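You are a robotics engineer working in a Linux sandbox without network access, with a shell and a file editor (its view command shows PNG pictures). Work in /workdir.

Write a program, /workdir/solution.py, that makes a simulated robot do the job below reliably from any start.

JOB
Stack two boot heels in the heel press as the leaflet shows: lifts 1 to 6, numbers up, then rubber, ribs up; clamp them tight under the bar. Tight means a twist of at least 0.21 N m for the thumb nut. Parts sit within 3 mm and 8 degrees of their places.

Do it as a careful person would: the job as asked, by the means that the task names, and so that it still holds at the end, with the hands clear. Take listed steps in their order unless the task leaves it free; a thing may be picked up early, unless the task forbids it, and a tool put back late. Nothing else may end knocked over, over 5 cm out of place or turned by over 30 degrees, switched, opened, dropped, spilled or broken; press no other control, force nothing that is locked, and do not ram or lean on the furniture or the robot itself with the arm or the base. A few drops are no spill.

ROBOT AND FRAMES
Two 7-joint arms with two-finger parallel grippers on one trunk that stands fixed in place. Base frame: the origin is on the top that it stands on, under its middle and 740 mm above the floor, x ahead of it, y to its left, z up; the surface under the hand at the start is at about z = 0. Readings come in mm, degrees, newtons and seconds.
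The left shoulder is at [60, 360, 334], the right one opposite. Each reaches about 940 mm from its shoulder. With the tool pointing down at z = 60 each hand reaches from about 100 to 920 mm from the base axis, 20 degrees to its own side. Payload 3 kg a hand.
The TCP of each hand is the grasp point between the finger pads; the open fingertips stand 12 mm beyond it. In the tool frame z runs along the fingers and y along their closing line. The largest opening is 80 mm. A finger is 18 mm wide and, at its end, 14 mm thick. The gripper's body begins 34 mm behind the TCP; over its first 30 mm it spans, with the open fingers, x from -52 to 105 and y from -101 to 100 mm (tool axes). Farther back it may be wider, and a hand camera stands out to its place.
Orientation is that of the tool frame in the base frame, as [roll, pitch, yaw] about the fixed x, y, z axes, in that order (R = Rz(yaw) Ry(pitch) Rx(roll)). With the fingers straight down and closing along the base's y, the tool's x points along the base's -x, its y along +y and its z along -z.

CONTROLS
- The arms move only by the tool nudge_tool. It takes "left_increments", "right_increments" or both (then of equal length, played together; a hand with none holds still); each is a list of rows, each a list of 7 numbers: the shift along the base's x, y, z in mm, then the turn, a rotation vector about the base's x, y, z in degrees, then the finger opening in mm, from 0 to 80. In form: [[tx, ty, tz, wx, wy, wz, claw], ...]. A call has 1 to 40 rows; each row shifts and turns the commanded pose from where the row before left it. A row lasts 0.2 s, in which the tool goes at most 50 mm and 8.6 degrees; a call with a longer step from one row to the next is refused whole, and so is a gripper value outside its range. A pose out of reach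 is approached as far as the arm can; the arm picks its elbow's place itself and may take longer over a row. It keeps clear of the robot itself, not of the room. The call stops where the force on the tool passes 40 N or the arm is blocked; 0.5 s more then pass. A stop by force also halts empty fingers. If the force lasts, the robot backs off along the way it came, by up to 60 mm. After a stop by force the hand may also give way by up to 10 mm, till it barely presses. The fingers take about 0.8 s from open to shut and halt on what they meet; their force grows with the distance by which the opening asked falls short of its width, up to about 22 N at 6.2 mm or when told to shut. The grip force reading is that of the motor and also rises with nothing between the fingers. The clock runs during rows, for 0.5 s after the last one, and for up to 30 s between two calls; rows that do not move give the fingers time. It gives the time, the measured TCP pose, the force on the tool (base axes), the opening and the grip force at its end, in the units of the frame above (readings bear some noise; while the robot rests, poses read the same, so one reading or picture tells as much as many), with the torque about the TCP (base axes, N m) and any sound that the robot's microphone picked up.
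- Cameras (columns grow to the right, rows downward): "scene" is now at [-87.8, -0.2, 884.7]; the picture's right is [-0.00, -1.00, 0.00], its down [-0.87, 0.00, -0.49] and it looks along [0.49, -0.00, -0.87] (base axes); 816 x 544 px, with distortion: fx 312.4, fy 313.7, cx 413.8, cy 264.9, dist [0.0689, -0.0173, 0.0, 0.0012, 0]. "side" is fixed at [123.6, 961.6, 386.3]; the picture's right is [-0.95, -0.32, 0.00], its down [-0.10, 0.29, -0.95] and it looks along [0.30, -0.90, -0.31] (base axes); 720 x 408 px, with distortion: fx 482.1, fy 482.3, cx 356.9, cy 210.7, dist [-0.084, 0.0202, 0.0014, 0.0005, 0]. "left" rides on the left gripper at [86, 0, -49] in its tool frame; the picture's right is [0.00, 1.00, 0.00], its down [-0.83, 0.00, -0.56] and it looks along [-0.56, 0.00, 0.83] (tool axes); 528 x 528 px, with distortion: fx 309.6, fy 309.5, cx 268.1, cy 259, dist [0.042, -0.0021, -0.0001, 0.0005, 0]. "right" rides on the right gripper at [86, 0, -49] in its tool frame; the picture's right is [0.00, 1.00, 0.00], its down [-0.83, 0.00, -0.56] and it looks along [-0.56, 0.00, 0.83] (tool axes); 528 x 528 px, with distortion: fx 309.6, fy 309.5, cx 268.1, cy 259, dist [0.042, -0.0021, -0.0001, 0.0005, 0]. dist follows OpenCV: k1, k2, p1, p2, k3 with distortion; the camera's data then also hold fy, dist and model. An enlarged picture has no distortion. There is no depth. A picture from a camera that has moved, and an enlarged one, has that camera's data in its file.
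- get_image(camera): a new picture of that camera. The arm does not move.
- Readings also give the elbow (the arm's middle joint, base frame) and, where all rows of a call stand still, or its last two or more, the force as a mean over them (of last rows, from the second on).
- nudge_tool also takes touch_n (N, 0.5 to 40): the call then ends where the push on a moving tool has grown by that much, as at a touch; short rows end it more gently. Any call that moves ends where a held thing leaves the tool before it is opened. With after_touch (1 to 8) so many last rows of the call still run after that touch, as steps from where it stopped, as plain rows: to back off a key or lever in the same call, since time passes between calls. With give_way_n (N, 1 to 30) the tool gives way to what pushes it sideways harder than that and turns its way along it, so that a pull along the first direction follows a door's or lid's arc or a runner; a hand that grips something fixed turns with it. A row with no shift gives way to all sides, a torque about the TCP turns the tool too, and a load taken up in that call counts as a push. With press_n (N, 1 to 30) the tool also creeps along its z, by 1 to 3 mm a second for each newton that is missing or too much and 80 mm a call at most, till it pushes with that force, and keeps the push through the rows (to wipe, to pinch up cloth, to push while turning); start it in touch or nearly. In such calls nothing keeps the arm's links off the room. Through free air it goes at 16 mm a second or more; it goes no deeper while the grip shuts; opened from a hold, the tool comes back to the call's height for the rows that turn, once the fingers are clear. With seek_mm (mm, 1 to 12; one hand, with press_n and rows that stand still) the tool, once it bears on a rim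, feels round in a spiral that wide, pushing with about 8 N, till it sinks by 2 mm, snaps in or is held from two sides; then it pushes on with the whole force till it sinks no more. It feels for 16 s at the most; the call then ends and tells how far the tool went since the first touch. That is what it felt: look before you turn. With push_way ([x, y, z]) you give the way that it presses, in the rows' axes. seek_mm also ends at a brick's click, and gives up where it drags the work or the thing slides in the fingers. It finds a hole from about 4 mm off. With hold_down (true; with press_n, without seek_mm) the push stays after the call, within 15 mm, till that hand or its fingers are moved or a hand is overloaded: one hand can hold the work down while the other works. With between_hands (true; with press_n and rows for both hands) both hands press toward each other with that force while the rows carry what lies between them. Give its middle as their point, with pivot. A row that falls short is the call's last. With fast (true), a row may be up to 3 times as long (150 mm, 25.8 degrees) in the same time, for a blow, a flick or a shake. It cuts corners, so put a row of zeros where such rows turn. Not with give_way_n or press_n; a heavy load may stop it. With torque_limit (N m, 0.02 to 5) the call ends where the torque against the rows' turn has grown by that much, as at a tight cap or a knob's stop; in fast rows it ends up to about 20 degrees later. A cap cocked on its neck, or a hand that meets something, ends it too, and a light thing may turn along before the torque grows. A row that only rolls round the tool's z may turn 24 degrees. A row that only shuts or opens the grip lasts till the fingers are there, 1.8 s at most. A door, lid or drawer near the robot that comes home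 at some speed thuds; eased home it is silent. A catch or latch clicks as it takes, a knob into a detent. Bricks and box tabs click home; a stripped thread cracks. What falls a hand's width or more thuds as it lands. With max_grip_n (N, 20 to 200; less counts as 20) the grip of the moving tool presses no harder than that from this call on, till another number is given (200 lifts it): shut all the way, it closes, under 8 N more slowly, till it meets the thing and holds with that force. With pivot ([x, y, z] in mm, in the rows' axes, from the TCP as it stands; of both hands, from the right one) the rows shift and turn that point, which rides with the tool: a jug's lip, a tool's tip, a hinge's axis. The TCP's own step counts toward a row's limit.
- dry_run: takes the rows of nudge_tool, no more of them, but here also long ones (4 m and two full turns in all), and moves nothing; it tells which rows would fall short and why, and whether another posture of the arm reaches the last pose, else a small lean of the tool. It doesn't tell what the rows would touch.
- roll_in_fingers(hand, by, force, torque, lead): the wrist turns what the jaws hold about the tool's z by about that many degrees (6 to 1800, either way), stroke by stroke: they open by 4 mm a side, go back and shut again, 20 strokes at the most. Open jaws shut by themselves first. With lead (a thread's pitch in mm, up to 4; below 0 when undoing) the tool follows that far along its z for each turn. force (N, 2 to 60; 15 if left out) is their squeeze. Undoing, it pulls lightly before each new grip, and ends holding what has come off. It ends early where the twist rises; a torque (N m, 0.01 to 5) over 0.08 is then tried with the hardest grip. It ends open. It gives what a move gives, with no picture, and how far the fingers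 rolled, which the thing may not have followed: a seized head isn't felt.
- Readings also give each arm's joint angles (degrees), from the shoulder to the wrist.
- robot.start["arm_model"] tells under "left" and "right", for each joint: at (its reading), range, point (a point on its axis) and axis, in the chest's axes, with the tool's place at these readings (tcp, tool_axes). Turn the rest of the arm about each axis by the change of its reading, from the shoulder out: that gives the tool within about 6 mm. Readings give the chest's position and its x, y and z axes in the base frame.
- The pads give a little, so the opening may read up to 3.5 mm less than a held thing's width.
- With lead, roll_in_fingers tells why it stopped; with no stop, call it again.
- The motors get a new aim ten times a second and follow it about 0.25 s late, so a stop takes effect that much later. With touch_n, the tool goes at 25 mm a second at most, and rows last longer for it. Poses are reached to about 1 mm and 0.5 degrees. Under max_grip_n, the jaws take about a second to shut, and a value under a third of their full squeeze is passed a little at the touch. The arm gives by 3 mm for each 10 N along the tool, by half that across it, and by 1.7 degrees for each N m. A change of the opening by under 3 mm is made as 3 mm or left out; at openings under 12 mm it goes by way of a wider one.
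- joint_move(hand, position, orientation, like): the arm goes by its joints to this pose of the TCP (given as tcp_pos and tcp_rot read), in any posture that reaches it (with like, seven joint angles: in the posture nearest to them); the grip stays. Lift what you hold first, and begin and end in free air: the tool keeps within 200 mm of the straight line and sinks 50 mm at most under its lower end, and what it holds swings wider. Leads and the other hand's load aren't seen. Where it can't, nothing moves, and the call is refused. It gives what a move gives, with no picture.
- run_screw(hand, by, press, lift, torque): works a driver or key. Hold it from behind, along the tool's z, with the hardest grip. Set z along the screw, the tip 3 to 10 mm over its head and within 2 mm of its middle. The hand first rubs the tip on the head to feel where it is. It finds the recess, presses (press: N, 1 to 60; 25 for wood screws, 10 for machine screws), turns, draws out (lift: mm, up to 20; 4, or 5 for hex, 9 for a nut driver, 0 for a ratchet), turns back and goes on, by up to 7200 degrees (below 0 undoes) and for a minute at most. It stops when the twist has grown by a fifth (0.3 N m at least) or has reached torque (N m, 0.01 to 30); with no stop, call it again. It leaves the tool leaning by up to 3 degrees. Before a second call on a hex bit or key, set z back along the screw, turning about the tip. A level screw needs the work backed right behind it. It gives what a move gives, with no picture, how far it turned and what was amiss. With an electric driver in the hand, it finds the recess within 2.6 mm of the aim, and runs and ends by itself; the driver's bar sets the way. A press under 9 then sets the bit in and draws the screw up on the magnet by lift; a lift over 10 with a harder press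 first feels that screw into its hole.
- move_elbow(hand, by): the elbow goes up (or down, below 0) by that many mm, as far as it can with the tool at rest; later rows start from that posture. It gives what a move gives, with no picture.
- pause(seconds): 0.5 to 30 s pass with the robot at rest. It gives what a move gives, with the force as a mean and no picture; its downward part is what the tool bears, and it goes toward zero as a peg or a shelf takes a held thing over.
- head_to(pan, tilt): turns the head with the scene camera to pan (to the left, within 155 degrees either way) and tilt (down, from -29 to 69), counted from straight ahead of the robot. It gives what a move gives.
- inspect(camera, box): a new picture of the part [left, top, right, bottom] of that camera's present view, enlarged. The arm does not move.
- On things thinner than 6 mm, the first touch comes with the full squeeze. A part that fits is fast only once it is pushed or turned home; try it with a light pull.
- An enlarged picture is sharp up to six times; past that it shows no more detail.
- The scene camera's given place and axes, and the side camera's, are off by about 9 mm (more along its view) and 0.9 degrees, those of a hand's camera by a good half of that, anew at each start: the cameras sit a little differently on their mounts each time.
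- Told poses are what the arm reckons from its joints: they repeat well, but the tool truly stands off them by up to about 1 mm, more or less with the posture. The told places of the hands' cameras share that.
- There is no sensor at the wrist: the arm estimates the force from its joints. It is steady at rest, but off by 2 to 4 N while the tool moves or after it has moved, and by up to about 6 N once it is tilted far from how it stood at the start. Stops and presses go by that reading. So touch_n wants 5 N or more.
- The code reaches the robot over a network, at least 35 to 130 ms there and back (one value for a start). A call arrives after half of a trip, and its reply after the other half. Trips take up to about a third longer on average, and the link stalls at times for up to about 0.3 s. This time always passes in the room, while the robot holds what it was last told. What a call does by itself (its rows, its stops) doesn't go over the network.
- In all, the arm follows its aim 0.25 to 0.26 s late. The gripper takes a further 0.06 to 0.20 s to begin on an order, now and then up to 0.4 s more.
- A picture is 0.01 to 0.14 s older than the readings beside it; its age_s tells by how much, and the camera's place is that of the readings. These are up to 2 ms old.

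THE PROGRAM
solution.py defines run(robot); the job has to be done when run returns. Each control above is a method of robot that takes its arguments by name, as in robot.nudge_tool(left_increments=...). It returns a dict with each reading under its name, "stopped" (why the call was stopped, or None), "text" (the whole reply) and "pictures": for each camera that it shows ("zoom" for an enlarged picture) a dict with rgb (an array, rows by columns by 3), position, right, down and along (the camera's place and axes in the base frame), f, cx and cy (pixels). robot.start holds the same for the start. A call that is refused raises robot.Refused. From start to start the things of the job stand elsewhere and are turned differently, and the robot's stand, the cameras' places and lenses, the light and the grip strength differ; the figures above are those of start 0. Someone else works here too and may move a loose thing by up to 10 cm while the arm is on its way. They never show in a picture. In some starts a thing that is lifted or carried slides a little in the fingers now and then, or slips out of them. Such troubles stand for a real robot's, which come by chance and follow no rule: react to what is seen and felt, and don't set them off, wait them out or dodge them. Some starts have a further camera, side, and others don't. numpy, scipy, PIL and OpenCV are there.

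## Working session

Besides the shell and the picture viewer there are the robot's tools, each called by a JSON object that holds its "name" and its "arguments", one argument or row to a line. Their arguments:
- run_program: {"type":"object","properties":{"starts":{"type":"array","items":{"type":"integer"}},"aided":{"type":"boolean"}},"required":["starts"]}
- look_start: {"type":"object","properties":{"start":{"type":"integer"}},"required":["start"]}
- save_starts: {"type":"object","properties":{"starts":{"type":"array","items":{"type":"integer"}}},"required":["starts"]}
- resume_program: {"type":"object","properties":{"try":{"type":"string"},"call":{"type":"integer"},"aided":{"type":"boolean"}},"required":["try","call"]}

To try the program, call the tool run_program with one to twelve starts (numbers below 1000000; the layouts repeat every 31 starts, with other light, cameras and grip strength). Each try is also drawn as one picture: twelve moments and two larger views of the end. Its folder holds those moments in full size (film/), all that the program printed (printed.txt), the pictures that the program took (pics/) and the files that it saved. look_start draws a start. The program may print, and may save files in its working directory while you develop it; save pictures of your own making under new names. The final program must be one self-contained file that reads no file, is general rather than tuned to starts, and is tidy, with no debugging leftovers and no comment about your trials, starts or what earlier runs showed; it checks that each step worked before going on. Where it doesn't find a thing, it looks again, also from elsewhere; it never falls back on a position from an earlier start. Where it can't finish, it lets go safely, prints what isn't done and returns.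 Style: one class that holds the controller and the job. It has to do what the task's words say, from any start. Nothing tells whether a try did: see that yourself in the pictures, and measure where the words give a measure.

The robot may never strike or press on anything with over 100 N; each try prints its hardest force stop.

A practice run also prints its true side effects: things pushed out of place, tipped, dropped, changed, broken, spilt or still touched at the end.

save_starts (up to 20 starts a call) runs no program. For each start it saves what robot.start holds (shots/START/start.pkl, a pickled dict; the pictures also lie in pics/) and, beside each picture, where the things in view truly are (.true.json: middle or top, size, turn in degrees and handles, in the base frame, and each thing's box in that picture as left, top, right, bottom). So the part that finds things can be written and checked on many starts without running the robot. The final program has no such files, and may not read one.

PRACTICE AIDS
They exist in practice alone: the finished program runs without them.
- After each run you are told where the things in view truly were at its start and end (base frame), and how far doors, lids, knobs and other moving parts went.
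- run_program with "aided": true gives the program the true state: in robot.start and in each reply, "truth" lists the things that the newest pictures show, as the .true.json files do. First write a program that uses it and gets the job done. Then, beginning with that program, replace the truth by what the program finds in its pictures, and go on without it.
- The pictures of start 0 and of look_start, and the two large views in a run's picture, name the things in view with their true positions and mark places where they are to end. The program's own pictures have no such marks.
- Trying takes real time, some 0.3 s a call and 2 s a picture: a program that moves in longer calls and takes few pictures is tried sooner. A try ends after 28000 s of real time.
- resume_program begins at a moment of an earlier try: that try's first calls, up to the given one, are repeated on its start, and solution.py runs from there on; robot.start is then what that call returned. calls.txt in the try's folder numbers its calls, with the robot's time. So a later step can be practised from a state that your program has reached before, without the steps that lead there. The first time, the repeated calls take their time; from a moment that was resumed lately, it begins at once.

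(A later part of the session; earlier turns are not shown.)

```bash
cd /workdir/dev; sed -n 1,470p src/b_job.py
```

```text
# ---------------------------------------------------------------------------- the job

CRUISE = 135.0                      # height of the TCP between places
ROOM = 7.0                          # by how much open fingers are wider than a part
PITCH, NUT_RUN = 1.25, 7.0          # of the studs' thread; from its start down to the bar
TIGHT = 0.21                        # N m
LYING = (3, 3, 0, 0, 0, 4)          # how far off a guess may be, for a thing flat on the table
POINT_DOWN = pose(turn=(0, 180, 0))
NEEDED = dict.fromkeys(HEEL, 2) | {"bar": 1, "nut": 2}
SYMMETRY = dict.fromkeys(HEEL, (0,)) | {"bar": (0, 180), "nut": range(0, 360, 20)}


def stance(yaw, lean, place=(0, 0, 0)):
    """A tool pose, pointing down, turned by yaw and leaning so that its camera rises."""
    return pose(place, yaw * UP) @ pose(turn=(0, lean, 0)) @ POINT_DOWN


def grip(kind, yaw, lean, cost, offset=0, skew=0):
    """A way to hold a thing, with the fingertips just off the table. Only a sure grip serves to put
    it in the press: in a skewed one a heel turns, and one near its end can only slide the bar."""
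    height = 13.3 + 12 * (np.cos(np.radians(lean)) - 1) + 9 * abs(np.sin(np.radians(lean)))
    x, y, _ = carry(pose(turn=-(yaw + skew) * UP), SHAPES[kind].rim[:, 0]).T
    offset += (0.3 if yaw % 180 else 0.15) * abs(skew) * np.sign(x[abs(y).argmax()])
    between = y[abs(x - offset) < 10]
    tool = pose(turn=(yaw + skew) * UP) @ stance(0, lean, (offset, (between.min() + between.max()) / 2, height))
    return Record(tool=tool, width=np.ptp(between), cost=cost, sure=offset < 60 and not skew)


def grips(kind):
    """Ways to hold a thing, the handiest first."""
    if kind == "nut":
        ways = [grip(kind, 0, lean, lean / 12) for lean in (0, 15, 30, 42)]
    elif kind == "bar":
        ways = [grip(kind, 0, lean, abs(lean - 20) / 8, offset)
                for lean, offset in product((10, 20, 30, 42), (80, 103))]
        for lean, offset in product((10, 20, 30, 42), (-16, -4, 10, 22, 34, 46, 58)):
            sagging, holes_hidden = offset + lean > 90, offset > 1.3 * lean - 20
            cost = abs(lean - 20) / 8 + abs(offset + 4) / 6 + 3 * holes_hidden
            ways += [] if sagging else [grip(kind, 0, lean, cost, offset)]
    else:
        ways = [grip(kind, yaw, lean, abs(lean - 20) / 8 + 2 * (yaw != 90) + abs(skew) ** 0.5 * 2.4, skew=skew)
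                for yaw, lean, skew in product((90, 0, 180, -90), (-25, -10, 0, 10, 20, 30, 40, 50),
                                               (0, -12, 12, -25, 25))]
    return sorted(ways, key=lambda way: way.cost)


def seats():
    """Each part's place in the press, in the leaflet's order."""
    def seat(kind, side, place, entry, slack=2.5):
        """entry: the top of what it goes onto. slack, proud: how far above its place it may
        stop, and does stand. tried: whether a part has been let go there. twists: felt on it."""
        return Record(kind=kind, side=side, frame=pose(place), entry=entry, slack=slack, proud=0.0,
                      tried=False, twists=[])

    height, sides = PLATE_TOP, (1, -1)
    for kind in HEEL:
        size = SHAPES[kind].size
        for side in sides:
            yield seat(kind, side, (side * HEEL_X, FLAT_EDGE_Y + size[1] / 2, height), PIN_TOP)
        height += size[2]
    yield seat("bar", 0, (0, STUD_Y, height), STUD_TOP)
    for side in sides:
        yield seat("nut", side, (side * STUD_X, STUD_Y, height + SHAPES["bar"].size[2]), STUD_TOP, 10)


GRIPS = {kind: grips(kind) for kind in NEEDED}


class HeelPressJob:
    """Drives both arms and does the job. A step that fails raises RuntimeError."""

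    def __init__(self, robot):
        self.robot = robot
        self.now = dict(robot.start)
        self.lenses = {}
        for camera in (*HANDS, "scene"):
            picture = robot.start["pictures"][camera]
            lens = self.lenses[camera] = self.lens_of(picture)
            lens.size, lens.mount = np.array(picture["rgb"].shape[1::-1]), np.eye(4)
            lens.eye = inv(self.carrier(camera)) @ lens.eye
        self.opening, self.slant = dict.fromkeys(HANDS, 80.0), dict.fromkeys(HANDS, UP)
        self.aim = {hand: self.tool(hand) for hand in HANDS}
        self.press = self.leaflet = self.held = self.trying = None
        self.seats, self.loose, self.placed, self.shunned = list(seats()), [], [], []
        self.surveyed = False
        self.random = np.random.default_rng(0)

    # ------------------------------------------------------------------------ readings

    def call(self, control, **arguments):
        """Uses a control, keeps its readings, and checks that a held thing is still there."""
        try:
            reply = getattr(self.robot, control)(**arguments)
        except self.robot.Refused as refusal:
            raise RuntimeError(f"{control} was refused: {refusal}") from None
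        self.now.update(reply)
        if self.held and self.width(self.held.hand) < 0.6 * self.held.width:
            lost, self.held = self.held, None
            raise RuntimeError(f"the {lost.kind} slipped out of the fingers")
        return reply

    def tool(self, hand):
        turn = Rotation.from_euler("xyz", self.now[f"{hand}_tcp_rot"], degrees=True)
        return pose(self.now[f"{hand}_tcp_pos"], turn.as_rotvec(degrees=True))

    def joints(self, hand):
        return np.array(self.now[f"{hand}_joint angles"], float)

    def width(self, hand):
        return self.now[f"{hand}_gripper_width"]

    def spheres_now(self, hand):
        """The whole arm as spheres (x, y, z, radius)."""
        spheres = np.r_[ARM_SPHERES, gripper_spheres(self.width(hand))]
        return np.c_[arm_spheres(hand, self.joints(hand), spheres), spheres[:, 4]]

    # ------------------------------------------------------------------------ the room

    def place_of(self, seat):
        return raised(self.press @ seat.frame, max(0, seat.proud))

    def things(self, apart_from=None):
        """Boxes round the loose parts and those in the press."""
        return ([body(thing.kind, thing.frame) for thing in self.loose if thing is not apart_from]
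                + [body(seat.kind, self.place_of(seat)) for seat in self.placed if seat is not apart_from])

    def fixtures(self):
        """Boxes round the press, the leaflet and all that stands behind the work."""
        boxes = [box((900, 0, 135), (450, 1200, 135))]
        if self.leaflet is not None:
            page, foot = self.leaflet @ pose(turn=(LEAFLET_SLOPE, 0, 0)), self.leaflet[:3, 3]
            boxes = [box((0, 148, -15), (214, 152, 19), 0, page),
                     box((0, 90, 20), (214, 70, 25), 0, self.leaflet),
                     box((foot[0] + 260, 0, 500), (100, 1500, 500)),
                     box((foot[0] + 170, self.press[1, 3] - 950, 135), (200, 500, 135))]
        if self.press is not None:
            posts = [(side * STUD_X, STUD_Y, STUD_TOP, 4) for side in (-1, 1)]
            posts += [(side * HEEL_X + pin * PIN_X, FLAT_EDGE_Y + PIN_INSET, PIN_TOP, 2)
                      for side, pin in product((-1, 1), repeat=2)]
            boxes += [box((x, y, top / 2), (radius, radius, top / 2 + 1), radius, self.press)
                      for x, y, top, radius in posts] + [body("press", self.press)]
        return boxes + ARM_BASES

    def arm_gap(self, hand, joints, others):
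        """How clear the arm is of itself, the mast, the room and the other arm: a row for each of
        its postures, a column for each of the other arm's."""
        spheres = np.r_[ARM_SPHERES, HAND_SPHERES[WRIST_SPHERES]]
        centres, links, radii = arm_spheres(hand, joints, spheres), spheres[:, 0], spheres[:, 4]
        inner, outer = np.nonzero((links[:, None] <= 1) & (links >= 4) | (links[:, None] <= 3) & (links == 7))
        own = norm(centres[:, inner] - centres[:, outer], axis=2) - radii[inner] - radii[outer]
        mast = np.hypot(centres[..., 0] + 10, centres[..., 1]) - radii - 45
        upper = (links >= 2) & (links < 7)
        room = gaps(self.fixtures() + [box((0, 0, 0), (2000, 2000, 20))], centres[:, upper], radii[upper])
        apart = [(cdist(centres.reshape(-1, 3), other) - radii).min(1).reshape(-1, len(radii)) - radii
                 for other in arm_spheres(OTHER[hand], others, spheres)]
        return np.minimum(np.min([own.min(1), mast.min(1), room - 10], 0), np.min(apart, 2) - 8).T

    @staticmethod
    def hand_gap(tools, opening, boxes, load=None):
        """How clear the gripper, with its load, is of the boxes at these tool poses."""
        spheres = gripper_spheres(opening)[:, 1:]
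        if load:
            half = SHAPES[load.kind].size / 2
            filling = grid(*[(span - 8, (span - 8) / np.ceil(span / 20)) for span in half[:2]], 0)
            centres = carry(load.hold, filling + half * UP)
            spheres = np.r_[spheres, np.c_[centres, np.full(len(centres), 11)]]
        return gaps(boxes, carry(tools, spheres[:, :3]), spheres[:, 3])

    # ------------------------------------------------------------------------ planning

    def strain(self, hand, joints):
        """How awkward each posture is, with the other arm parked in each of its ways."""
        slack = np.minimum(joints - JOINT_LOW, JOINT_HIGH - joints)
        awkward = ((joints[:, 2] / 55) ** 2 + (joints[:, 4] / 70) ** 2
                   + np.maximum(0, 14 - slack).sum(1) / 6 + np.maximum(0, 45 - joints[:, 3]) / 8)
        gap, easiest = np.zeros((len(joints), len(PARKED))), awkward.argsort()[:40]
        gap[easiest] = self.arm_gap(hand, joints[easiest], PARKED)
        return np.where(gap > 6, awkward[:, None] + np.maximum(0, 35 - gap) / 6, np.inf)

    def posture(self, hand, high, low=None):
        """The easiest posture at a tool pose from which the arm also gets down to a lower one,
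        and its cost, for each way of parking the other arm; None if there is none."""
        joints = solve_joints(hand, high)
        below = joints if low is None else solve_joints(hand, low)
        if not (len(joints) and len(below)):
            return None
        changes = cdist(joints, below)
        costs = np.maximum(self.strain(hand, joints), self.strain(hand, below)[changes.argmin(1)])
        costs += np.maximum(0, changes.min(1, keepdims=True) - 35) / 5
        costs += [0.3 * (not self.parked(OTHER[hand], parking)) for parking in range(len(PARKED))]
        if costs.min() < 20:
            return Record(joints=joints[costs.argmin(0)], costs=costs.min(0))

    def descents(self, hand, low, opening, boxes, highest=None):
        """The way down to a tool pose, as a list of one or none: along the tool, or else plumb
        and ending at most so much above it."""
        slant = low[:3, 2] / low[2, 2] if highest is None else UP
        heights = np.arange(0, CRUISE - low[2, 3], 3.0)
        tools = pose(np.outer(heights, slant)) @ low
        clear = self.hand_gap(tools, opening, boxes)
        last = np.flatnonzero(clear < (1 if highest is None else 2.5)).max(initial=-1) + 1
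        way = 3 * last <= (highest or 0) and self.posture(hand, tools[-1], tools[last])
        if not way:
            return []
        way.hand, way.low, way.stop, way.slant = hand, low, heights[last], slant
        failures = sum(other.hand == hand and near(other.low, low, 12, 12) for other in self.shunned)
        way.costs += max(0, 6 - clear[last:].min()) / 3 + way.stop / 8 + 5 * failures
        return [way]

    def access(self, thing, frame, highest=None):
        """A function that tells a hand's ways to hold a thing at a pose with its grip of some rank."""
        boxes = [solid for solid in self.fixtures() + self.things(apart_from=thing)
                 if carry(solid.frame, solid.half[None] * UP)[0, 2] > frame[2, 3] + 3]

        @cache
        def ways(hand, rank):
            grip = GRIPS[thing.kind][rank]
            return [way for turn in SYMMETRY[thing.kind] for way in self.descents(
                hand, frame @ pose(turn=turn * UP) @ grip.tool, grip.width + ROOM, boxes, highest)]
        return ways

    @staticmethod
    def transfer(kind, source, target, relay=False):
        """The best hand, grip and postures to take a thing from one pose to another."""
        best, sliding = Record(cost=np.inf), relay and kind == "bar"
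        for (rank, grip), hand in product(enumerate(GRIPS[kind]), HANDS):
            if grip.cost < best.cost and (relay or grip.sure):
                for pick in source(hand, rank):
                    for put in target(hand, rank):
                        costs = grip.cost + pick.costs + put.costs
                        if costs.min() < best.cost and (not sliding or near(pick.low, put.low, np.inf, 1)):
                            best = Record(hand=hand, grip=grip, pick=pick, put=put, cost=costs.min(),
                                          parking=costs.argmin(), relay=relay)
        return best

    def free_places(self, thing):
        """Poses on the table that a thing could be brought to: the bar by sliding, others by air."""
        boxes, middle = self.fixtures() + self.things(apart_from=thing), self.press[1, 3]
        if thing.kind == "bar":
            places = around(thing.frame, (180, 60), (40, 20))
            sweeps = np.linspace(thing.frame, places, 12, axis=1)
            clear = gaps(boxes, carry(sweeps, grid((100, 20), 0, 0)), 20).min(1)
            handy = thing.frame[:3, 3] + (60, -200, 0)
        else:
            places = pose(grid((180, 10), (300, 10), 0) + (290, middle - 20, 0), -90 * UP)
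            clear = gaps(boxes, places[:, None, :3, 3], norm(SHAPES[thing.kind].size[:2]) / 2 + 3)
            handy = (360, middle - 260, 0)
        places = sorted(places[clear > 0], key=lambda place: norm(place[:3, 3] - handy))
        while places:
            yield (first := places[0])
            places = [place for place in places if norm(place - first) > 70]

    def plan(self, thing, seat):
        """The transfer of a thing to its seat or, where two are much easier than one, to a free place."""
        goal = self.press @ seat.frame
        source = self.access(thing, thing.frame)
        target = self.access(thing, goal, max(0.0, seat.entry - 12 - goal[2, 3]))
        best = self.transfer(thing.kind, source, target)
        least, turns = best.cost - 7, (0,) if thing.kind == "bar" else (0, 90, 180, 270)
        for turn, place in product(turns, islice(self.free_places(thing), 5)):
            if least < (18 if turn else 3):
                break
            halfway = self.access(thing, place @ pose(turn=turn * UP))
            first = self.transfer(thing.kind, source, halfway, relay=True)
            if (cost := first.cost + self.transfer(thing.kind, halfway, target).cost) < least:
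                best, least = first, cost - 2
        if best.cost == np.inf:
            raise RuntimeError(f"neither hand can bring the {thing.kind} to the press")
        return best

    def plan_strokes(self, seat):
        """The hand, grip and posture that give long, easy strokes clockwise on a nut."""
        ways, best = self.access(seat, self.press @ seat.frame, 0), Record(cost=np.inf)
        for (rank, grip), hand in product(enumerate(GRIPS["nut"]), HANDS):
            for first in ways(hand, rank):
                costs = first.costs
                for sweep in range(20, 121, 20):
                    turned = first.low @ inv(grip.tool) @ pose(turn=-sweep * UP) @ grip.tool
                    there = [way.costs for way in ways(hand, rank) if near(way.low, turned, 1, 1)]
                    costs = np.maximum(costs, there[0] if there else np.inf)
                    if (cost := grip.cost + costs.min() + 240 / sweep) < best.cost:
                        best = Record(grip=grip, way=first, sweep=sweep, cost=cost, parking=costs.argmin())
        if best.cost == np.inf:
            raise RuntimeError("neither hand has room to turn the nut")
        return best

    def clearance(self, hand, joints):
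        boxes = self.fixtures() + self.things() + [box((0, 0, 0), (2000, 2000, 40))]
        load = self.held if self.held and self.held.hand == hand else None
        return np.minimum(self.arm_gap(hand, joints, self.joints(OTHER[hand])[None])[:, 0],
                          self.hand_gap(tool_at(hand, joints), self.opening[hand], boxes, load))

    def leg_is_clear(self, hand, start, end, margin):
        joints = np.linspace(start, end, 3 + int(abs(end - start).max() / 4))
        tips = tool_at(hand, joints)[:, :3, 3]
        return (norm(tips - np.linspace(tips[0], tips[-1], len(tips)), axis=1).max() < 150
                and tips[:, 2].min() > tips[[0, -1], 2].min() - 30
                and self.clearance(hand, joints).min() > margin)

    def route(self, hand, goal, direct):
        """Postures that lead to the goal by clear legs: the shortest way through scattered ones."""
        ends = np.array([self.joints(hand), goal])
        margin = min(20, self.clearance(hand, ends).min() - 3)
        if direct and self.leg_is_clear(hand, *ends, margin):
            return [goal]
        line = np.linspace(*ends, 400)
        upright = np.c_[line[:, 0] + 0.8 * line[:, 2], np.tile((-5, 0, 125, 0, 60), (400, 1)), line[:, 6]]
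        between = line + self.random.random((400, 1)) * (upright - line)
        between = np.clip(between + self.random.normal(0, 10, (400, 7)), JOINT_LOW, JOINT_HIGH)
        between = between[self.clearance(hand, between) > margin + 10]
        nodes = np.r_[ends, self.random.permutation(between)[:60]]
        lengths, checked = norm(nodes[:, None] - nodes, axis=2) + 25, set()
        lengths[0, 1] = lengths[1, 0] = 0
        for _ in range(400):
            toward_goal = dijkstra(lengths, indices=1, return_predecessors=True)[1]
            if toward_goal[0] < 0:
                break
            path = [0]
            while path[-1] != 1:
                path.append(toward_goal[path[-1]])
            for leg in zip(path, path[1:]):
                if leg not in checked and not self.leg_is_clear(hand, *nodes[list(leg)], margin):
                    lengths[leg] = lengths[leg[::-1]] = 0
                    break
                checked.add(leg)
            else:
                return nodes[path[1:]]
        raise RuntimeError(f"no clear way for the {hand} arm")

    # ------------------------------------------------------------------------ moving

    def nudge(self, hand, rows, **options):
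        rows = [[*map(float, row), float(self.opening[hand])] for row in rows]
        return self.call("nudge_tool", **{f"{hand}_increments": rows}, **options)

    def move(self, hand, goal, step=25.0, touch=None, settle=2):
        """Moves the tool in a straight line, or till a touch of that force. Tells whether it arrived."""
        start = self.aim[hand]
        change = np.r_[goal[:3, 3] - start[:3, 3], turn_of(goal @ inv(start))]
        parts = int(np.clip(np.ceil(max(norm(change[:3]) / step, norm(change[3:]) / 7.5)), 1, 38))
        rows = [change / parts] * parts + [np.zeros(6)] * settle
        stopped = self.nudge(hand, rows, **({"touch_n": touch} if touch else {}))["stopped"]
        arrived = not stopped and near(self.tool(hand), goal, 4, 3)
        self.aim[hand] = goal if arrived else self.tool(hand)
        if not (arrived or touch):
            raise RuntimeError(f"the {hand} hand did not get there ({stopped or 'out of reach'})")
        return arrived

    def set_fingers(self, hand, opening):
        self.opening[hand] = min(opening, 80)
        self.nudge(hand, np.zeros((2, 6)))

    def rise(self, hand, height=CRUISE):
        """Takes the hand back up the way that it came down."""
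        tool = self.aim[hand]
        if tool[2, 3] < height - 8:
            self.move(hand, pose((height - tool[2, 3]) * self.slant[hand]) @ tool, step=15)
        self.slant[hand] = UP

    def travel(self, hand, goal):
        """Takes an arm to a posture by its joints."""
        self.rise(hand)
        for attempt in range(4):
            try:
                for joints in self.route(hand, goal, direct=attempt == 0):
                    tool = tool_at(hand, joints)
                    angles = Rotation.from_matrix(tool[:3, :3]).as_euler("xyz", degrees=True)
                    stopped = self.call("joint_move", hand=hand, position=tool[:3, 3].tolist(),
                                        orientation=angles.tolist(), like=joints.tolist())["stopped"]
                    self.aim[hand] = self.tool(hand) if stopped else tool
                    if stopped:
                        raise RuntimeError(f"the {hand} arm was stopped: {stopped}")
                return
            except RuntimeError as trouble:
                if attempt == 3 or "refused" not in str(trouble):
                    raise

    def parked(self, hand, parking=slice(None)):
        return (abs(PARKED[parking] - self.joints(hand)).max(-1) < 18).any()

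    def park(self, hand):
        if not self.parked(hand):
            self.travel(hand, PARKED[0])

    def reach(self, hand, way, parking):
        """Takes an arm to a planned posture, once the other arm is parked as the plan has it."""
        if not self.parked(OTHER[hand], parking):
            self.park(hand)
            self.travel(OTHER[hand], PARKED[parking])
        self.travel(hand, way.joints[parking])

    # ------------------------------------------------------------------------ looking

    @staticmethod
    def lens_of(picture):
        axes = Rotation.from_matrix(np.c_[picture["right"], picture["down"], picture["along"]])
        return Record(eye=pose(picture["position"], axes.as_rotvec(degrees=True)), focal=picture["f"],
                      centre=np.array([picture["cx"], picture["cy"]]))

    def carrier(self, camera):
        return self.tool(camera) if camera in HANDS else np.eye(4)

    def look(self, camera, centre=None, radius=None):
        """A new picture: the whole view, or the part of it round a point."""
        lens = self.lenses[camera]
        middle, half = lens.size / 2, lens.size / 2
        if centre is not None:
            pixel, scale = project(lens, carry(inv(self.carrier(camera)), centre[None]))
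            half = half * min(1, radius / scale[0] / half.min())
            middle = np.clip(pixel[0], half, lens.size - half)
        corners = np.r_[middle - half, middle + half].round().astype(int).tolist()
        picture = self.call("inspect", camera=camera, box=corners)["pictures"]["zoom"]
        shot = self.lens_of(picture)
        shot.eye = shot.eye @ lens.mount
        shot.image = picture["rgb"].astype(np.float32)
        shot.slopes = slopes(shot.image, 1.0)
        shot.spheres = np.concatenate([self.spheres_now(hand) for hand in HANDS if hand != camera])
        if camera in HANDS:
            fingers = gripper_spheres(self.width(camera))[len(HAND_SPHERES):]
            shot.spheres = np.r_[shot.spheres, np.c_[carry(self.tool(camera), fingers[:, 1:4]), fingers[:, 4]]]
        return shot

    def viewpoint(self, hand, target, distance, yaw, lean):
        """A posture in which the hand's camera looks at a point, or None."""
        tool = stance(yaw, lean)
        tool[:3, 3] = target - carry(tool @ self.lenses[hand].eye, distance * UP[None])[0]
        if self.hand_gap(tool, 80, self.fixtures()) > 25:
            return self.posture(hand, tool)

    def look_from(self, hand, view, target, radius):
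        self.reach(hand, view, view.costs.argmin())
        self.set_fingers(hand, 80)
        return self.look(hand, target, radius)

    def look_over(self, target, distance=280):
        """A picture of a place from whichever hand sees it best, or None."""
        views = [(view.costs.min() + abs(lean - 30) / 10, hand, view)
                 for hand, yaw, lean in product(HANDS, range(-90, 91, 45), (30, 10))
                 if (view := self.viewpoint(hand, target, distance, yaw, lean))]
        if views:
            _, hand, view = min(views, key=lambda view: view[0])
            return self.look_from(hand, view, target, 0.6 * distance)

    def sight_press(self, shot, guess, span, spread=(3, 3, 6, 1, 1, 2)):
        """The press as a picture shows it, searched for within span of the guess, or None."""
        if span > 20:
            guess = search(shot, "press", around(guess, (span, 7), (span, 7), yaw=(36, 4)), 7)
        if span:
            guess = search(shot, "press", around(guess, (16, 2), (16, 2), yaw=(5, 1)), 2)
        blockers = [body(seat.kind, guess @ inv(self.press) @ self.place_of(seat)) for seat in self.placed]
        if self.held:
            blockers.append(body(self.held.kind, self.tool(self.held.hand) @ self.held.hold))
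        found = fit(shot, "press", guess, spread, blockers)
        return found.frame if found.match > 0.7 and found.seen > 0.14 else None

    def find_press(self):
        """Finds the press with the head's camera, else with the hands' cameras."""
        shot = self.look("scene")
        for y in (200, 400, 0):
            guess = search(shot, "press", around(pose((240, y, 0), -90 * UP), (160, 8), (120, 8), yaw=(40, 5)), 8)
            self.press = self.sight_press(self.look("scene", guess[:3, 3], 170), guess, 20)
            if self.press is not None:
                return
        for y in (400, 200, 0, -200):
            shot = self.look_over(np.array([240.0, y, 0]), 400)
            self.press = shot and self.sight_press(shot, pose((240, y, 0), -90 * UP), 140)
            if self.press is not None:
                return
```

```bash
cd /workdir/dev; sed -n 470,910p src/b_job.py
```

```text
                return
        raise RuntimeError("the press is nowhere to be seen")

    def find_leaflet(self):
        guess = pose((540, self.press[1, 3], 4), -90 * UP)
        shot = self.look("scene", guess[:3, 3] + (60, 0, 100), 290)
        self.leaflet = search(shot, "leaflet", around(guess, (180, 6), (114, 6), yaw=(12, 2)), 6)

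    def correct_mount(self, camera, sightings, spread):
        """Finds how a camera sits on its mount, and where the press stands, from views of the press."""
        lens, corners = self.lenses[camera], np.array(rectangle(232, 96, PLATE_TOP))

        def unpack(x):
            return pose(x[:3], x[3:6]), self.press @ pose((*x[6:8], 0), x[8] * UP)

        def misfit(x):
            mount, press = unpack(x)
            errors = []
            for shot, seen in sightings:
                pixels, scale = project(shot, carry(seen, corners))
                moved = shot.eye @ inv(mount) @ inv(shot.eye) @ press
                errors.append((project(shot, carry(moved, corners))[0] - pixels) * scale[:, None] / 0.4)
            return np.r_[np.ravel(errors), x / spread]

        mount, self.press = unpack(least_squares(misfit, np.zeros(9)).x)
        lens.mount = lens.mount @ mount

    def calibrate(self):
        """Ties each camera to the arms by looking at the press from several sides."""
        self.press = pose(self.press[:3, 3] * (1, 1, 0), turn_of(self.press) * UP)
        doubt = 20
        for hand in HANDS:
            target = self.press[:3, 3] + PLATE_TOP * UP
            views = [view for yaw, lean in zip(range(-120, 121, 20), (10, 25) * 7)
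                     if (view := self.viewpoint(hand, target, 240, yaw, lean)) and view.costs.min() < 5]
            sightings = []
            for index in sorted({0, len(views) // 2, len(views) - 1} if views else ()):
                shot = self.look_from(hand, views[index], target, 140)
                seen = self.sight_press(shot, self.press, 42)
                if seen is not None:
                    sightings.append((shot, seen))
            if sightings:
                self.correct_mount(hand, sightings, (5, 5, 5, 0.5, 0.5, 0.5, doubt, doubt, doubt / 5))
                doubt = 1
            self.park(hand)
        shot = self.look("scene", self.press[:3, 3], 170)
        seen = self.sight_press(shot, self.press, 42, (3, 3, 12, 0, 0, 2))
        if seen is not None:
            self.correct_mount("scene", [(shot, seen)], (9, 9, 12, 0.9, 0.9, 0.9, 0.1, 0.1, 0.02))

    def identify(self, shot, spot):
        """The part that lies at a coloured spot, told by its colour, size and holes, or None."""
        colour, fits = colour_of(shot, spot + 9 * UP, 12), []
        for kind in NEEDED:
            if SHAPES[kind].colour == colour:
                turns = 0 if kind == "nut" else (176, 8)
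                guess = search(shot, kind, around(pose(spot), (10, 2), (10, 2), yaw=turns), 2)
                fits.append(fit(shot, kind, guess, LYING))
        best = max(fits, key=merit, default=None)
        return best if best and self.convincing(best, seen=0.7) else None

    @staticmethod
    def convincing(found, seen=0.3, holes=0.55):
        least = {"bar": 0.4, "nut": 0.6}.get(found.kind, 0.75)
        return found.seen > seen and found.match > least and found.holes >= holes

    def forget(self, frame):
        self.loose = [thing for thing in self.loose if norm(thing.frame[:2, 3] - frame[:2, 3]) > 20]

    def note(self, found):
        self.forget(found.frame)
        self.loose.append(found)

    def scan(self, shot, centre, span):
        """Brings the list of loose parts up to date with a picture."""
        blockers = self.fixtures()[:2] + [body(seat.kind, self.place_of(seat)) for seat in self.placed]
        ring = np.array(circle(0, 0, 8, 40))
        self.loose = [thing for thing in self.loose if thing.kind == "bar"
                      or abs(thing.frame[:3, 3] - centre).max() > span - 40
                      or not visible(shot, carry(thing.frame, ring), blockers).all()]
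        for spot in coloured_spots(shot, centre, span, blockers):
            if found := self.identify(shot, spot):
                self.note(found)

    def scan_for_bar(self, shot, centre):
        guess = search(shot, "bar", around(pose(centre, -90 * UP), (112, 4), (112, 4), yaw=(44, 2)), 4)
        found = fit(shot, "bar", guess, LYING)
        if self.convincing(found, seen=0.6):
            self.loose = [thing for thing in self.loose if thing.kind != "bar"] + [found]

    def missing(self):
        known = [thing.kind for thing in self.loose + self.placed]
        return [kind for kind, number in NEEDED.items() if known.count(kind) < number]

    def survey(self):
        """Looks the table over with the head's camera, then with the hands' while parts are missing."""
        for hand in HANDS:
            self.park(hand)
        middle = self.press[:3, 3] * (1, 1, 0)
        behind = middle + (110, 0, 0)
        if "bar" in self.missing():
            self.scan_for_bar(self.look("scene", behind, 200), behind)
        for x, y in product((190, 420), (-280, 0, 280)):
            centre = np.array([x, middle[1] + y, 0])
            shot = self.look("scene", centre, 200)
            self.scan(shot, centre, 210)
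        whole = self.look("scene")
        places = [np.array([x, middle[1] + y, 0.0]) for x, y in product((170, 310, 450), range(-320, 321, 160))]
        patch = grid((80, 20), (80, 20), 0)
        for centre in sorted(places, key=lambda place: visible(whole, place + patch).mean()):
            if not self.missing():
                break
            if shot := self.look_over(centre):
                self.scan(shot, centre, 190)
                if "bar" in self.missing():
                    self.scan_for_bar(shot, centre)
        self.surveyed = True

    # ------------------------------------------------------------------------ handling

    def pick(self, thing, plan):
        """Grips a thing on the table, after a close look at where it lies now."""
        hand, grip, way = plan.hand, plan.grip, plan.pick
        self.trying = way
        self.reach(hand, way, plan.parking)
        self.opening[hand], self.slant[hand] = grip.width + ROOM, way.slant
        length = SHAPES[thing.kind].size[0]
        self.move(hand, pose(max(45, length / 2) * way.slant) @ way.low)
        shot = self.look(hand, thing.frame[:3, 3], 50 + length / 2)
        turns = 0 if thing.kind == "nut" else (6, 1.5)
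        guess = search(shot, thing.kind, around(way.low @ inv(grip.tool), (10, 2), (10, 2), yaw=turns), 2)
        found = fit(shot, thing.kind, guess, np.multiply(LYING, (1, 1, 1, 1, 1, bool(turns))))
        self.forget(thing.frame)
        if not self.convincing(found, holes=0.4):
            raise RuntimeError(f"the {thing.kind} is no longer where it lay")
        self.loose.append(found)
        if norm(found.frame[:2, 3] - thing.frame[:2, 3]) > 8:
            raise RuntimeError(f"the {thing.kind} has shifted")
        low = found.frame @ grip.tool
        self.move(hand, pose(20 * way.slant) @ low)
        if not self.move(hand, low, step=4, touch=7) and self.tool(hand)[2, 3] > low[2, 3] + 2.5:
            raise RuntimeError(f"a finger met something beside the {thing.kind}")
        self.set_fingers(hand, 0)
        if not (0.88 if grip.sure else 0.75) * grip.width < self.width(hand) < grip.width + 2:
            raise RuntimeError(f"the fingers did not close on the {thing.kind}")
        self.forget(found.frame)
        self.held = Record(kind=thing.kind, hand=hand, width=grip.width, plan=plan,
                           hold=inv(self.tool(hand)) @ found.frame)

    def sight_held(self, shot):
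        """Measures how the held thing sits in the fingers."""
        kind, tool = self.held.kind, self.tool(self.held.hand)
        spread = {"nut": (2, 2, 1, 2, 2, 0), "bar": (3, 1, 1.5, 1.5, 3, 1.5)}.get(kind, (2, 2, 1.5, 4, 4, 3))
        found = fit(shot, kind, tool @ self.held.hold, np.divide(spread, (2, 2, 3, 6, 6, 2)), reach=2)
        if merit(found) < 1.3:
            slips = around(tool, (14, 2), 0, (4, 2), 0, (40, 4), (12, 4)) @ self.held.hold
            for guess in (found.frame, search(shot, kind, slips, 2)):
                other = fit(shot, kind, guess, spread)
                found = other if merit(other) > merit(found) + 0.08 else found
        if not self.convincing(found, holes=0):
            raise RuntimeError(f"the {kind} does not sit as it should in the fingers")
        self.held.hold = inv(tool) @ found.frame

    def sight_both(self, hand):
        """Measures the held thing and the press in one picture, stepping aside if it hides the press."""
        here = self.tool(hand)
        for aside in (0, -40, 40):
            if aside:
                self.move(hand, pose(aside * self.press[:3, 1]) @ raised(here, max(0, CRUISE - here[2, 3])))
            shot = self.look(hand)
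            self.sight_held(shot)
            if self.update_press(shot) or self.update_press(shot, span=120):
                return
        raise RuntimeError("the press is out of sight")

    def let_go(self, hand):
        width, self.held = self.held.width if self.held else self.width(hand), None
        self.set_fingers(hand, width + ROOM)
        self.rise(hand)

    def slide(self, plan):
        """Slides the held thing over the table to a free place."""
        held, self.held = self.held, None
        place = plan.put.low @ inv(plan.grip.tool)
        self.move(plan.hand, place @ inv(held.hold), step=5)
        self.loose.append(Record(kind=held.kind, frame=place))
        self.let_go(plan.hand)

    def set_down(self, way):
        """Carries the held thing to a place on the table, and looks how it lies there."""
        hand, kind, plan = way.hand, self.held.kind, self.held.plan
        self.travel(hand, way.joints[plan.parking])
        self.slant[hand] = way.slant
        self.move(hand, pose(30 * way.slant) @ way.low)
        self.move(hand, raised(way.low, 0.5), step=4, touch=7)
        self.held = None
        self.set_fingers(hand, plan.grip.width + ROOM)
        self.rise(hand)
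        place = (way.low @ inv(plan.grip.tool))[:3, 3]
        shot = self.look(hand)
        if kind == "bar":
            self.scan_for_bar(shot, place)
        else:
            self.scan(shot, place, 70)

    def thread(self, seat, plan):
        """Lowers the held part onto its pins or studs, as far as the hand can follow it."""
        hand, way = plan.hand, plan.put
        target = inv(self.press) @ way.low @ inv(plan.grip.tool)
        bottom = target[2, 3] + way.stop

        def tool_for(height):
            tool = raised(self.press @ target, height - target[2, 3]) @ inv(self.held.hold)
            if not near(tool, raised(way.low, height - target[2, 3]), 12, 12):
                raise RuntimeError(f"the {seat.kind} or the press has shifted")
            return tool

        self.trying = way
        self.travel(hand, way.joints[plan.parking])
        self.nudge(hand, np.zeros((1, 6)))
        self.sight_both(hand)
        for aside in (0, 0, 1.2, -1.2):
            target[0, 3] = seat.frame[0, 3] + aside
            self.move(hand, tool_for(seat.entry + 10))
            shot = self.look(hand)
            self.sight_held(shot)
            self.update_press(shot, (1, 1, 0.5, 0, 0, 0.3))
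            self.move(hand, tool_for(seat.entry + 4), step=3)
            for touch in (7, 9):
                self.move(hand, tool_for(bottom), step=2, touch=touch)
                expected = self.tool(hand) @ self.held.hold
                if not bottom + seat.slack < expected[2, 3] < seat.entry - 5:
                    break
            found = fit(self.look(hand), seat.kind, expected, np.full(6, 0.5), reach=1)
            say("thread", (inv(self.press @ target) @ expected)[:3, 3], found.match, way.stop) #DEV
            if expected[2, 3] <= bottom + seat.slack and self.convincing(found, holes=0):
                seat.tried = True
                if seat.kind == "nut":
                    seat.proud = min(NUT_RUN, expected[2, 3] - bottom + 2)
                return
        raise RuntimeError(f"the {seat.kind} does not go on")

    def update_press(self, shot, spread=(2, 2, 1, 0, 0, 1), span=0):
        """Takes the press's pose from a picture. Tells whether that shows it."""
        seen = self.sight_press(shot, self.press, span, spread)
        if seen is not None:
            self.press = seen
        return seen is not None

    def confirm(self, seat, shot):
        """Counts a seat as filled if a picture shows its part in place."""
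        self.placed.append(seat)
        self.update_press(shot)
        found = fit(shot, seat.kind, self.place_of(seat), (1, 1, 2, 2, 2, 2 * (seat.kind != "nut")), reach=2)
        off = inv(self.place_of(seat)) @ found.frame
        say("seated", seat.kind, off[:3, 3], turn_of(off), found.match, found.holes) #DEV
        if self.convincing(found, holes=0) and norm(off[:2, 3]) < 3 and near(off, np.eye(4), 5.5, 6):
            return True
        self.placed.pop()
        return False

    def fill(self, seat):
        """Fetches the part for a seat and puts it there, or at least where it is easier to take.
        Tells whether it is in its seat."""
        middle = self.place_of(seat)[:3, 3]
        if seat.tried and (shot := self.look_over(middle, 220)) and self.confirm(seat, shot):
            return True
        if seat.kind in self.missing() or not self.surveyed:
            self.survey()
        things = [thing for thing in self.loose if thing.kind == seat.kind]
        if not things or seat.tried and seat.kind in self.missing():
            raise RuntimeError(f"the {seat.kind} is not to be seen")
        thing = max(things, key=lambda thing: seat.side * (inv(self.press) @ thing.frame)[0, 3])
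        plan = self.plan(thing, seat)
        say("plan", seat.kind, seat.side, thing.frame[:2, 3], plan.hand, plan.cost, plan.parking, plan.put.low[:2, 3] if plan.relay else "direct", turn_of(plan.grip.tool @ inv(POINT_DOWN)).round(), plan.grip.tool[:2, 3]) #DEV
        self.pick(thing, plan)
        if not plan.relay:
            self.thread(seat, plan)
            self.let_go(plan.hand)
            return self.confirm(seat, self.look(plan.hand, self.press[:3, 3] + middle * UP, 140))
        if seat.kind == "bar":
            self.slide(plan)
        else:
            self.set_down(plan.put)
        return False

    # ------------------------------------------------------------------------ the nuts

    def nut_offset(self, hand, seat, tool):
        """How far beside a tool pose the nut is seen to stand: the press may creep under the strokes."""
        place = self.place_of(seat)
        shot = self.look(hand, place[:3, 3], 55)
        found = fit(shot, "nut", search(shot, "nut", around(place, (8, 1), (8, 1)), 1), (2, 2, 1, 0, 0, 0))
        if not self.convincing(found, holes=0):
            raise RuntimeError("the nut is not on its stud")
        say("nut", (inv(place) @ found.frame)[:3, 3], seat.proud) #DEV
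        self.press = pose((found.frame - place)[:3, 3] * (1, 1, 0)) @ self.press
        return (found.frame - tool)[:3, 3] * (1, 1, 0)

    def room_to_turn(self, hand, drop, sweep):
        """How far the hand, once lower by drop, can turn clockwise without the arm changing posture."""
        wrist = self.joints(hand)[6]
        sweep = int(min(sweep, JOINT_HIGH[6] - wrist if hand == "right" else wrist - JOINT_LOW[6]))
        opening = self.opening[hand]
        rows = [[0, 0, -drop, 0, 0, 0, opening]] + [[0, 0, 0, 0, 0, -5, opening]] * (sweep // 5)
        short = re.search(r"fall short: row (\d+)", self.call("dry_run", **{f"{hand}_increments": rows})["text"])
        return 5 * (int(short[1]) - 3) if short else sweep

    def stroke(self, hand, angle, width):
        """Grips the nut, turns it clockwise and opens again. Gives the twist that it took."""
        start = self.aim[hand]
        self.set_fingers(hand, 0)
        if self.width(hand) < width - 4:
            raise RuntimeError("the fingers did not close on the nut")
        self.move(hand, pose(start[:3, 3], -angle * UP) @ pose(-start[:3, 3]) @ start, settle=0)
        loaded = self.now[f"{hand}_wrist_torque"][2]
        self.set_fingers(hand, width + ROOM)
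        return loaded - self.now[f"{hand}_wrist_torque"][2]

    @staticmethod
    def tight_strokes(seat):
        return sum(twist > TIGHT + 0.02 for twist in seat.twists)

    def screw(self, seat, height):
        """Turns a nut down to a height over the bar, counted by turns, or till it has twice felt tight."""
        plan = self.plan_strokes(seat)
        hand, width, self.trying = plan.way.hand, plan.grip.width, plan.way
        self.reach(hand, plan.way, plan.parking)
        self.set_fingers(hand, width + ROOM)
        self.update_press(self.look(hand))
        start = raised(plan.way.low, 2)
        sweep = self.room_to_turn(hand, float(self.aim[hand][2, 3] - start[2, 3]), plan.sweep)
        say("strokes", seat.side, hand, plan.cost, plan.sweep, sweep, turn_of(plan.grip.tool @ inv(POINT_DOWN)).round()) #DEV
        if sweep < 15:
            raise RuntimeError("the arm has no room to turn the nut")
        start = pose(self.nut_offset(hand, seat, start)) @ start
        self.move(hand, raised(start, 25))
        if not self.move(hand, start, step=4, touch=7):
            raise RuntimeError("a finger met something beside the nut")
        enough, angle = self.tight_strokes(seat) + 2, min(sweep, 30)
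        while seat.proud > height and self.tight_strokes(seat) < enough:
            if len(seat.twists) % 4 == 0 and norm(offset := self.nut_offset(hand, seat, start)) > 2:
                start = pose(offset) @ start
            self.move(hand, start)
            if seat.proud > 0.9:
                angle = sweep
            elif angle > 45 or self.tight_strokes(seat) + 2 == enough or seat.twists[-1] < TIGHT:
                angle = min(sweep, 45) * self.random.uniform(0.5, 1)
            seat.twists.append(self.stroke(hand, angle, width))
            seat.proud -= angle / 360 * PITCH
            say("twist", seat.side, round(angle), seat.twists[-1], seat.proud) #DEV
        self.rise(hand)
        return True

    def clamp(self):
        """Screws the nuts down by turns, as one alone would tip the bar, till both are tight."""
        nuts = self.seats[-2:]
        for _ in range(8):
            for seat in nuts:
                self.persist(self.screw, seat, min(0.5, seat.proud - 0.8))
            if min(map(self.tight_strokes, nuts)) >= 4:
                return
        if min(max(seat.twists) for seat in nuts) < TIGHT:
            raise RuntimeError("a nut does not come tight")

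    # ------------------------------------------------------------------------ the whole job

    def prepare(self):
        """Gets the arms out of the way and finds everything."""
        for hand in HANDS:
            self.move(hand, raised(self.tool(hand), max(0, 390 - self.tool(hand)[2, 3])))
        for hand in HANDS:
            self.park(hand)
        self.find_press()
        self.find_leaflet()
        self.calibrate()
        self.find_leaflet()
        return True

    def recover(self):
        """Frees the hands after a mishap; a held part goes back to where it lay."""
        self.shunned += [self.trying] if self.trying else []
        self.trying, self.surveyed = None, False
        for hand in HANDS:
            self.aim[hand] = self.tool(hand)
            if self.opening[hand] == 0 and not self.held:
                self.let_go(hand)
            self.rise(hand)
        if self.held:
            self.set_down(self.held.plan.pick)

    def persist(self, step, *arguments):
        """Repeats a step until it tells that it is done."""
        trouble = None
        for _ in range(10):
            try:
                if trouble:
                    self.recover()
                trouble = None
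                if step(*arguments):
                    return
            except RuntimeError as error:
                trouble = error
                print(f"Trying again: {trouble}.")
                say("TROUBLE", trouble) #DEV
        raise RuntimeError(trouble or "a part does not stay in its place")

    def withdraw(self):
        """Leaves both hands empty and clear of the work."""
        self.recover()
        for hand in HANDS:
            self.park(hand)
        return True

    def run(self):
        try:
            if self.leaflet is not None: self.prepare = lambda: True #DEV
            self.persist(self.prepare)
            for seat in self.seats:
                if any(seat is other for other in self.placed): continue #DEV
                checkpoint(self) #DEV
                self.persist(self.fill, seat)
            checkpoint(self) #DEV
            self.clamp()
            print("Both heels are stacked and clamped.")
        except RuntimeError as trouble:
            undone = [seat.kind for seat in self.seats[len(self.placed):]]
            print(f"Giving up: {trouble}. Not done: {', '.join(undone + ['tightening'])}.")
        try:
            self.persist(self.withdraw)
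        except RuntimeError as trouble:
            print(f"The hands could not be withdrawn: {trouble}.")


def run(robot):
    HeelPressJob(robot).run()
```

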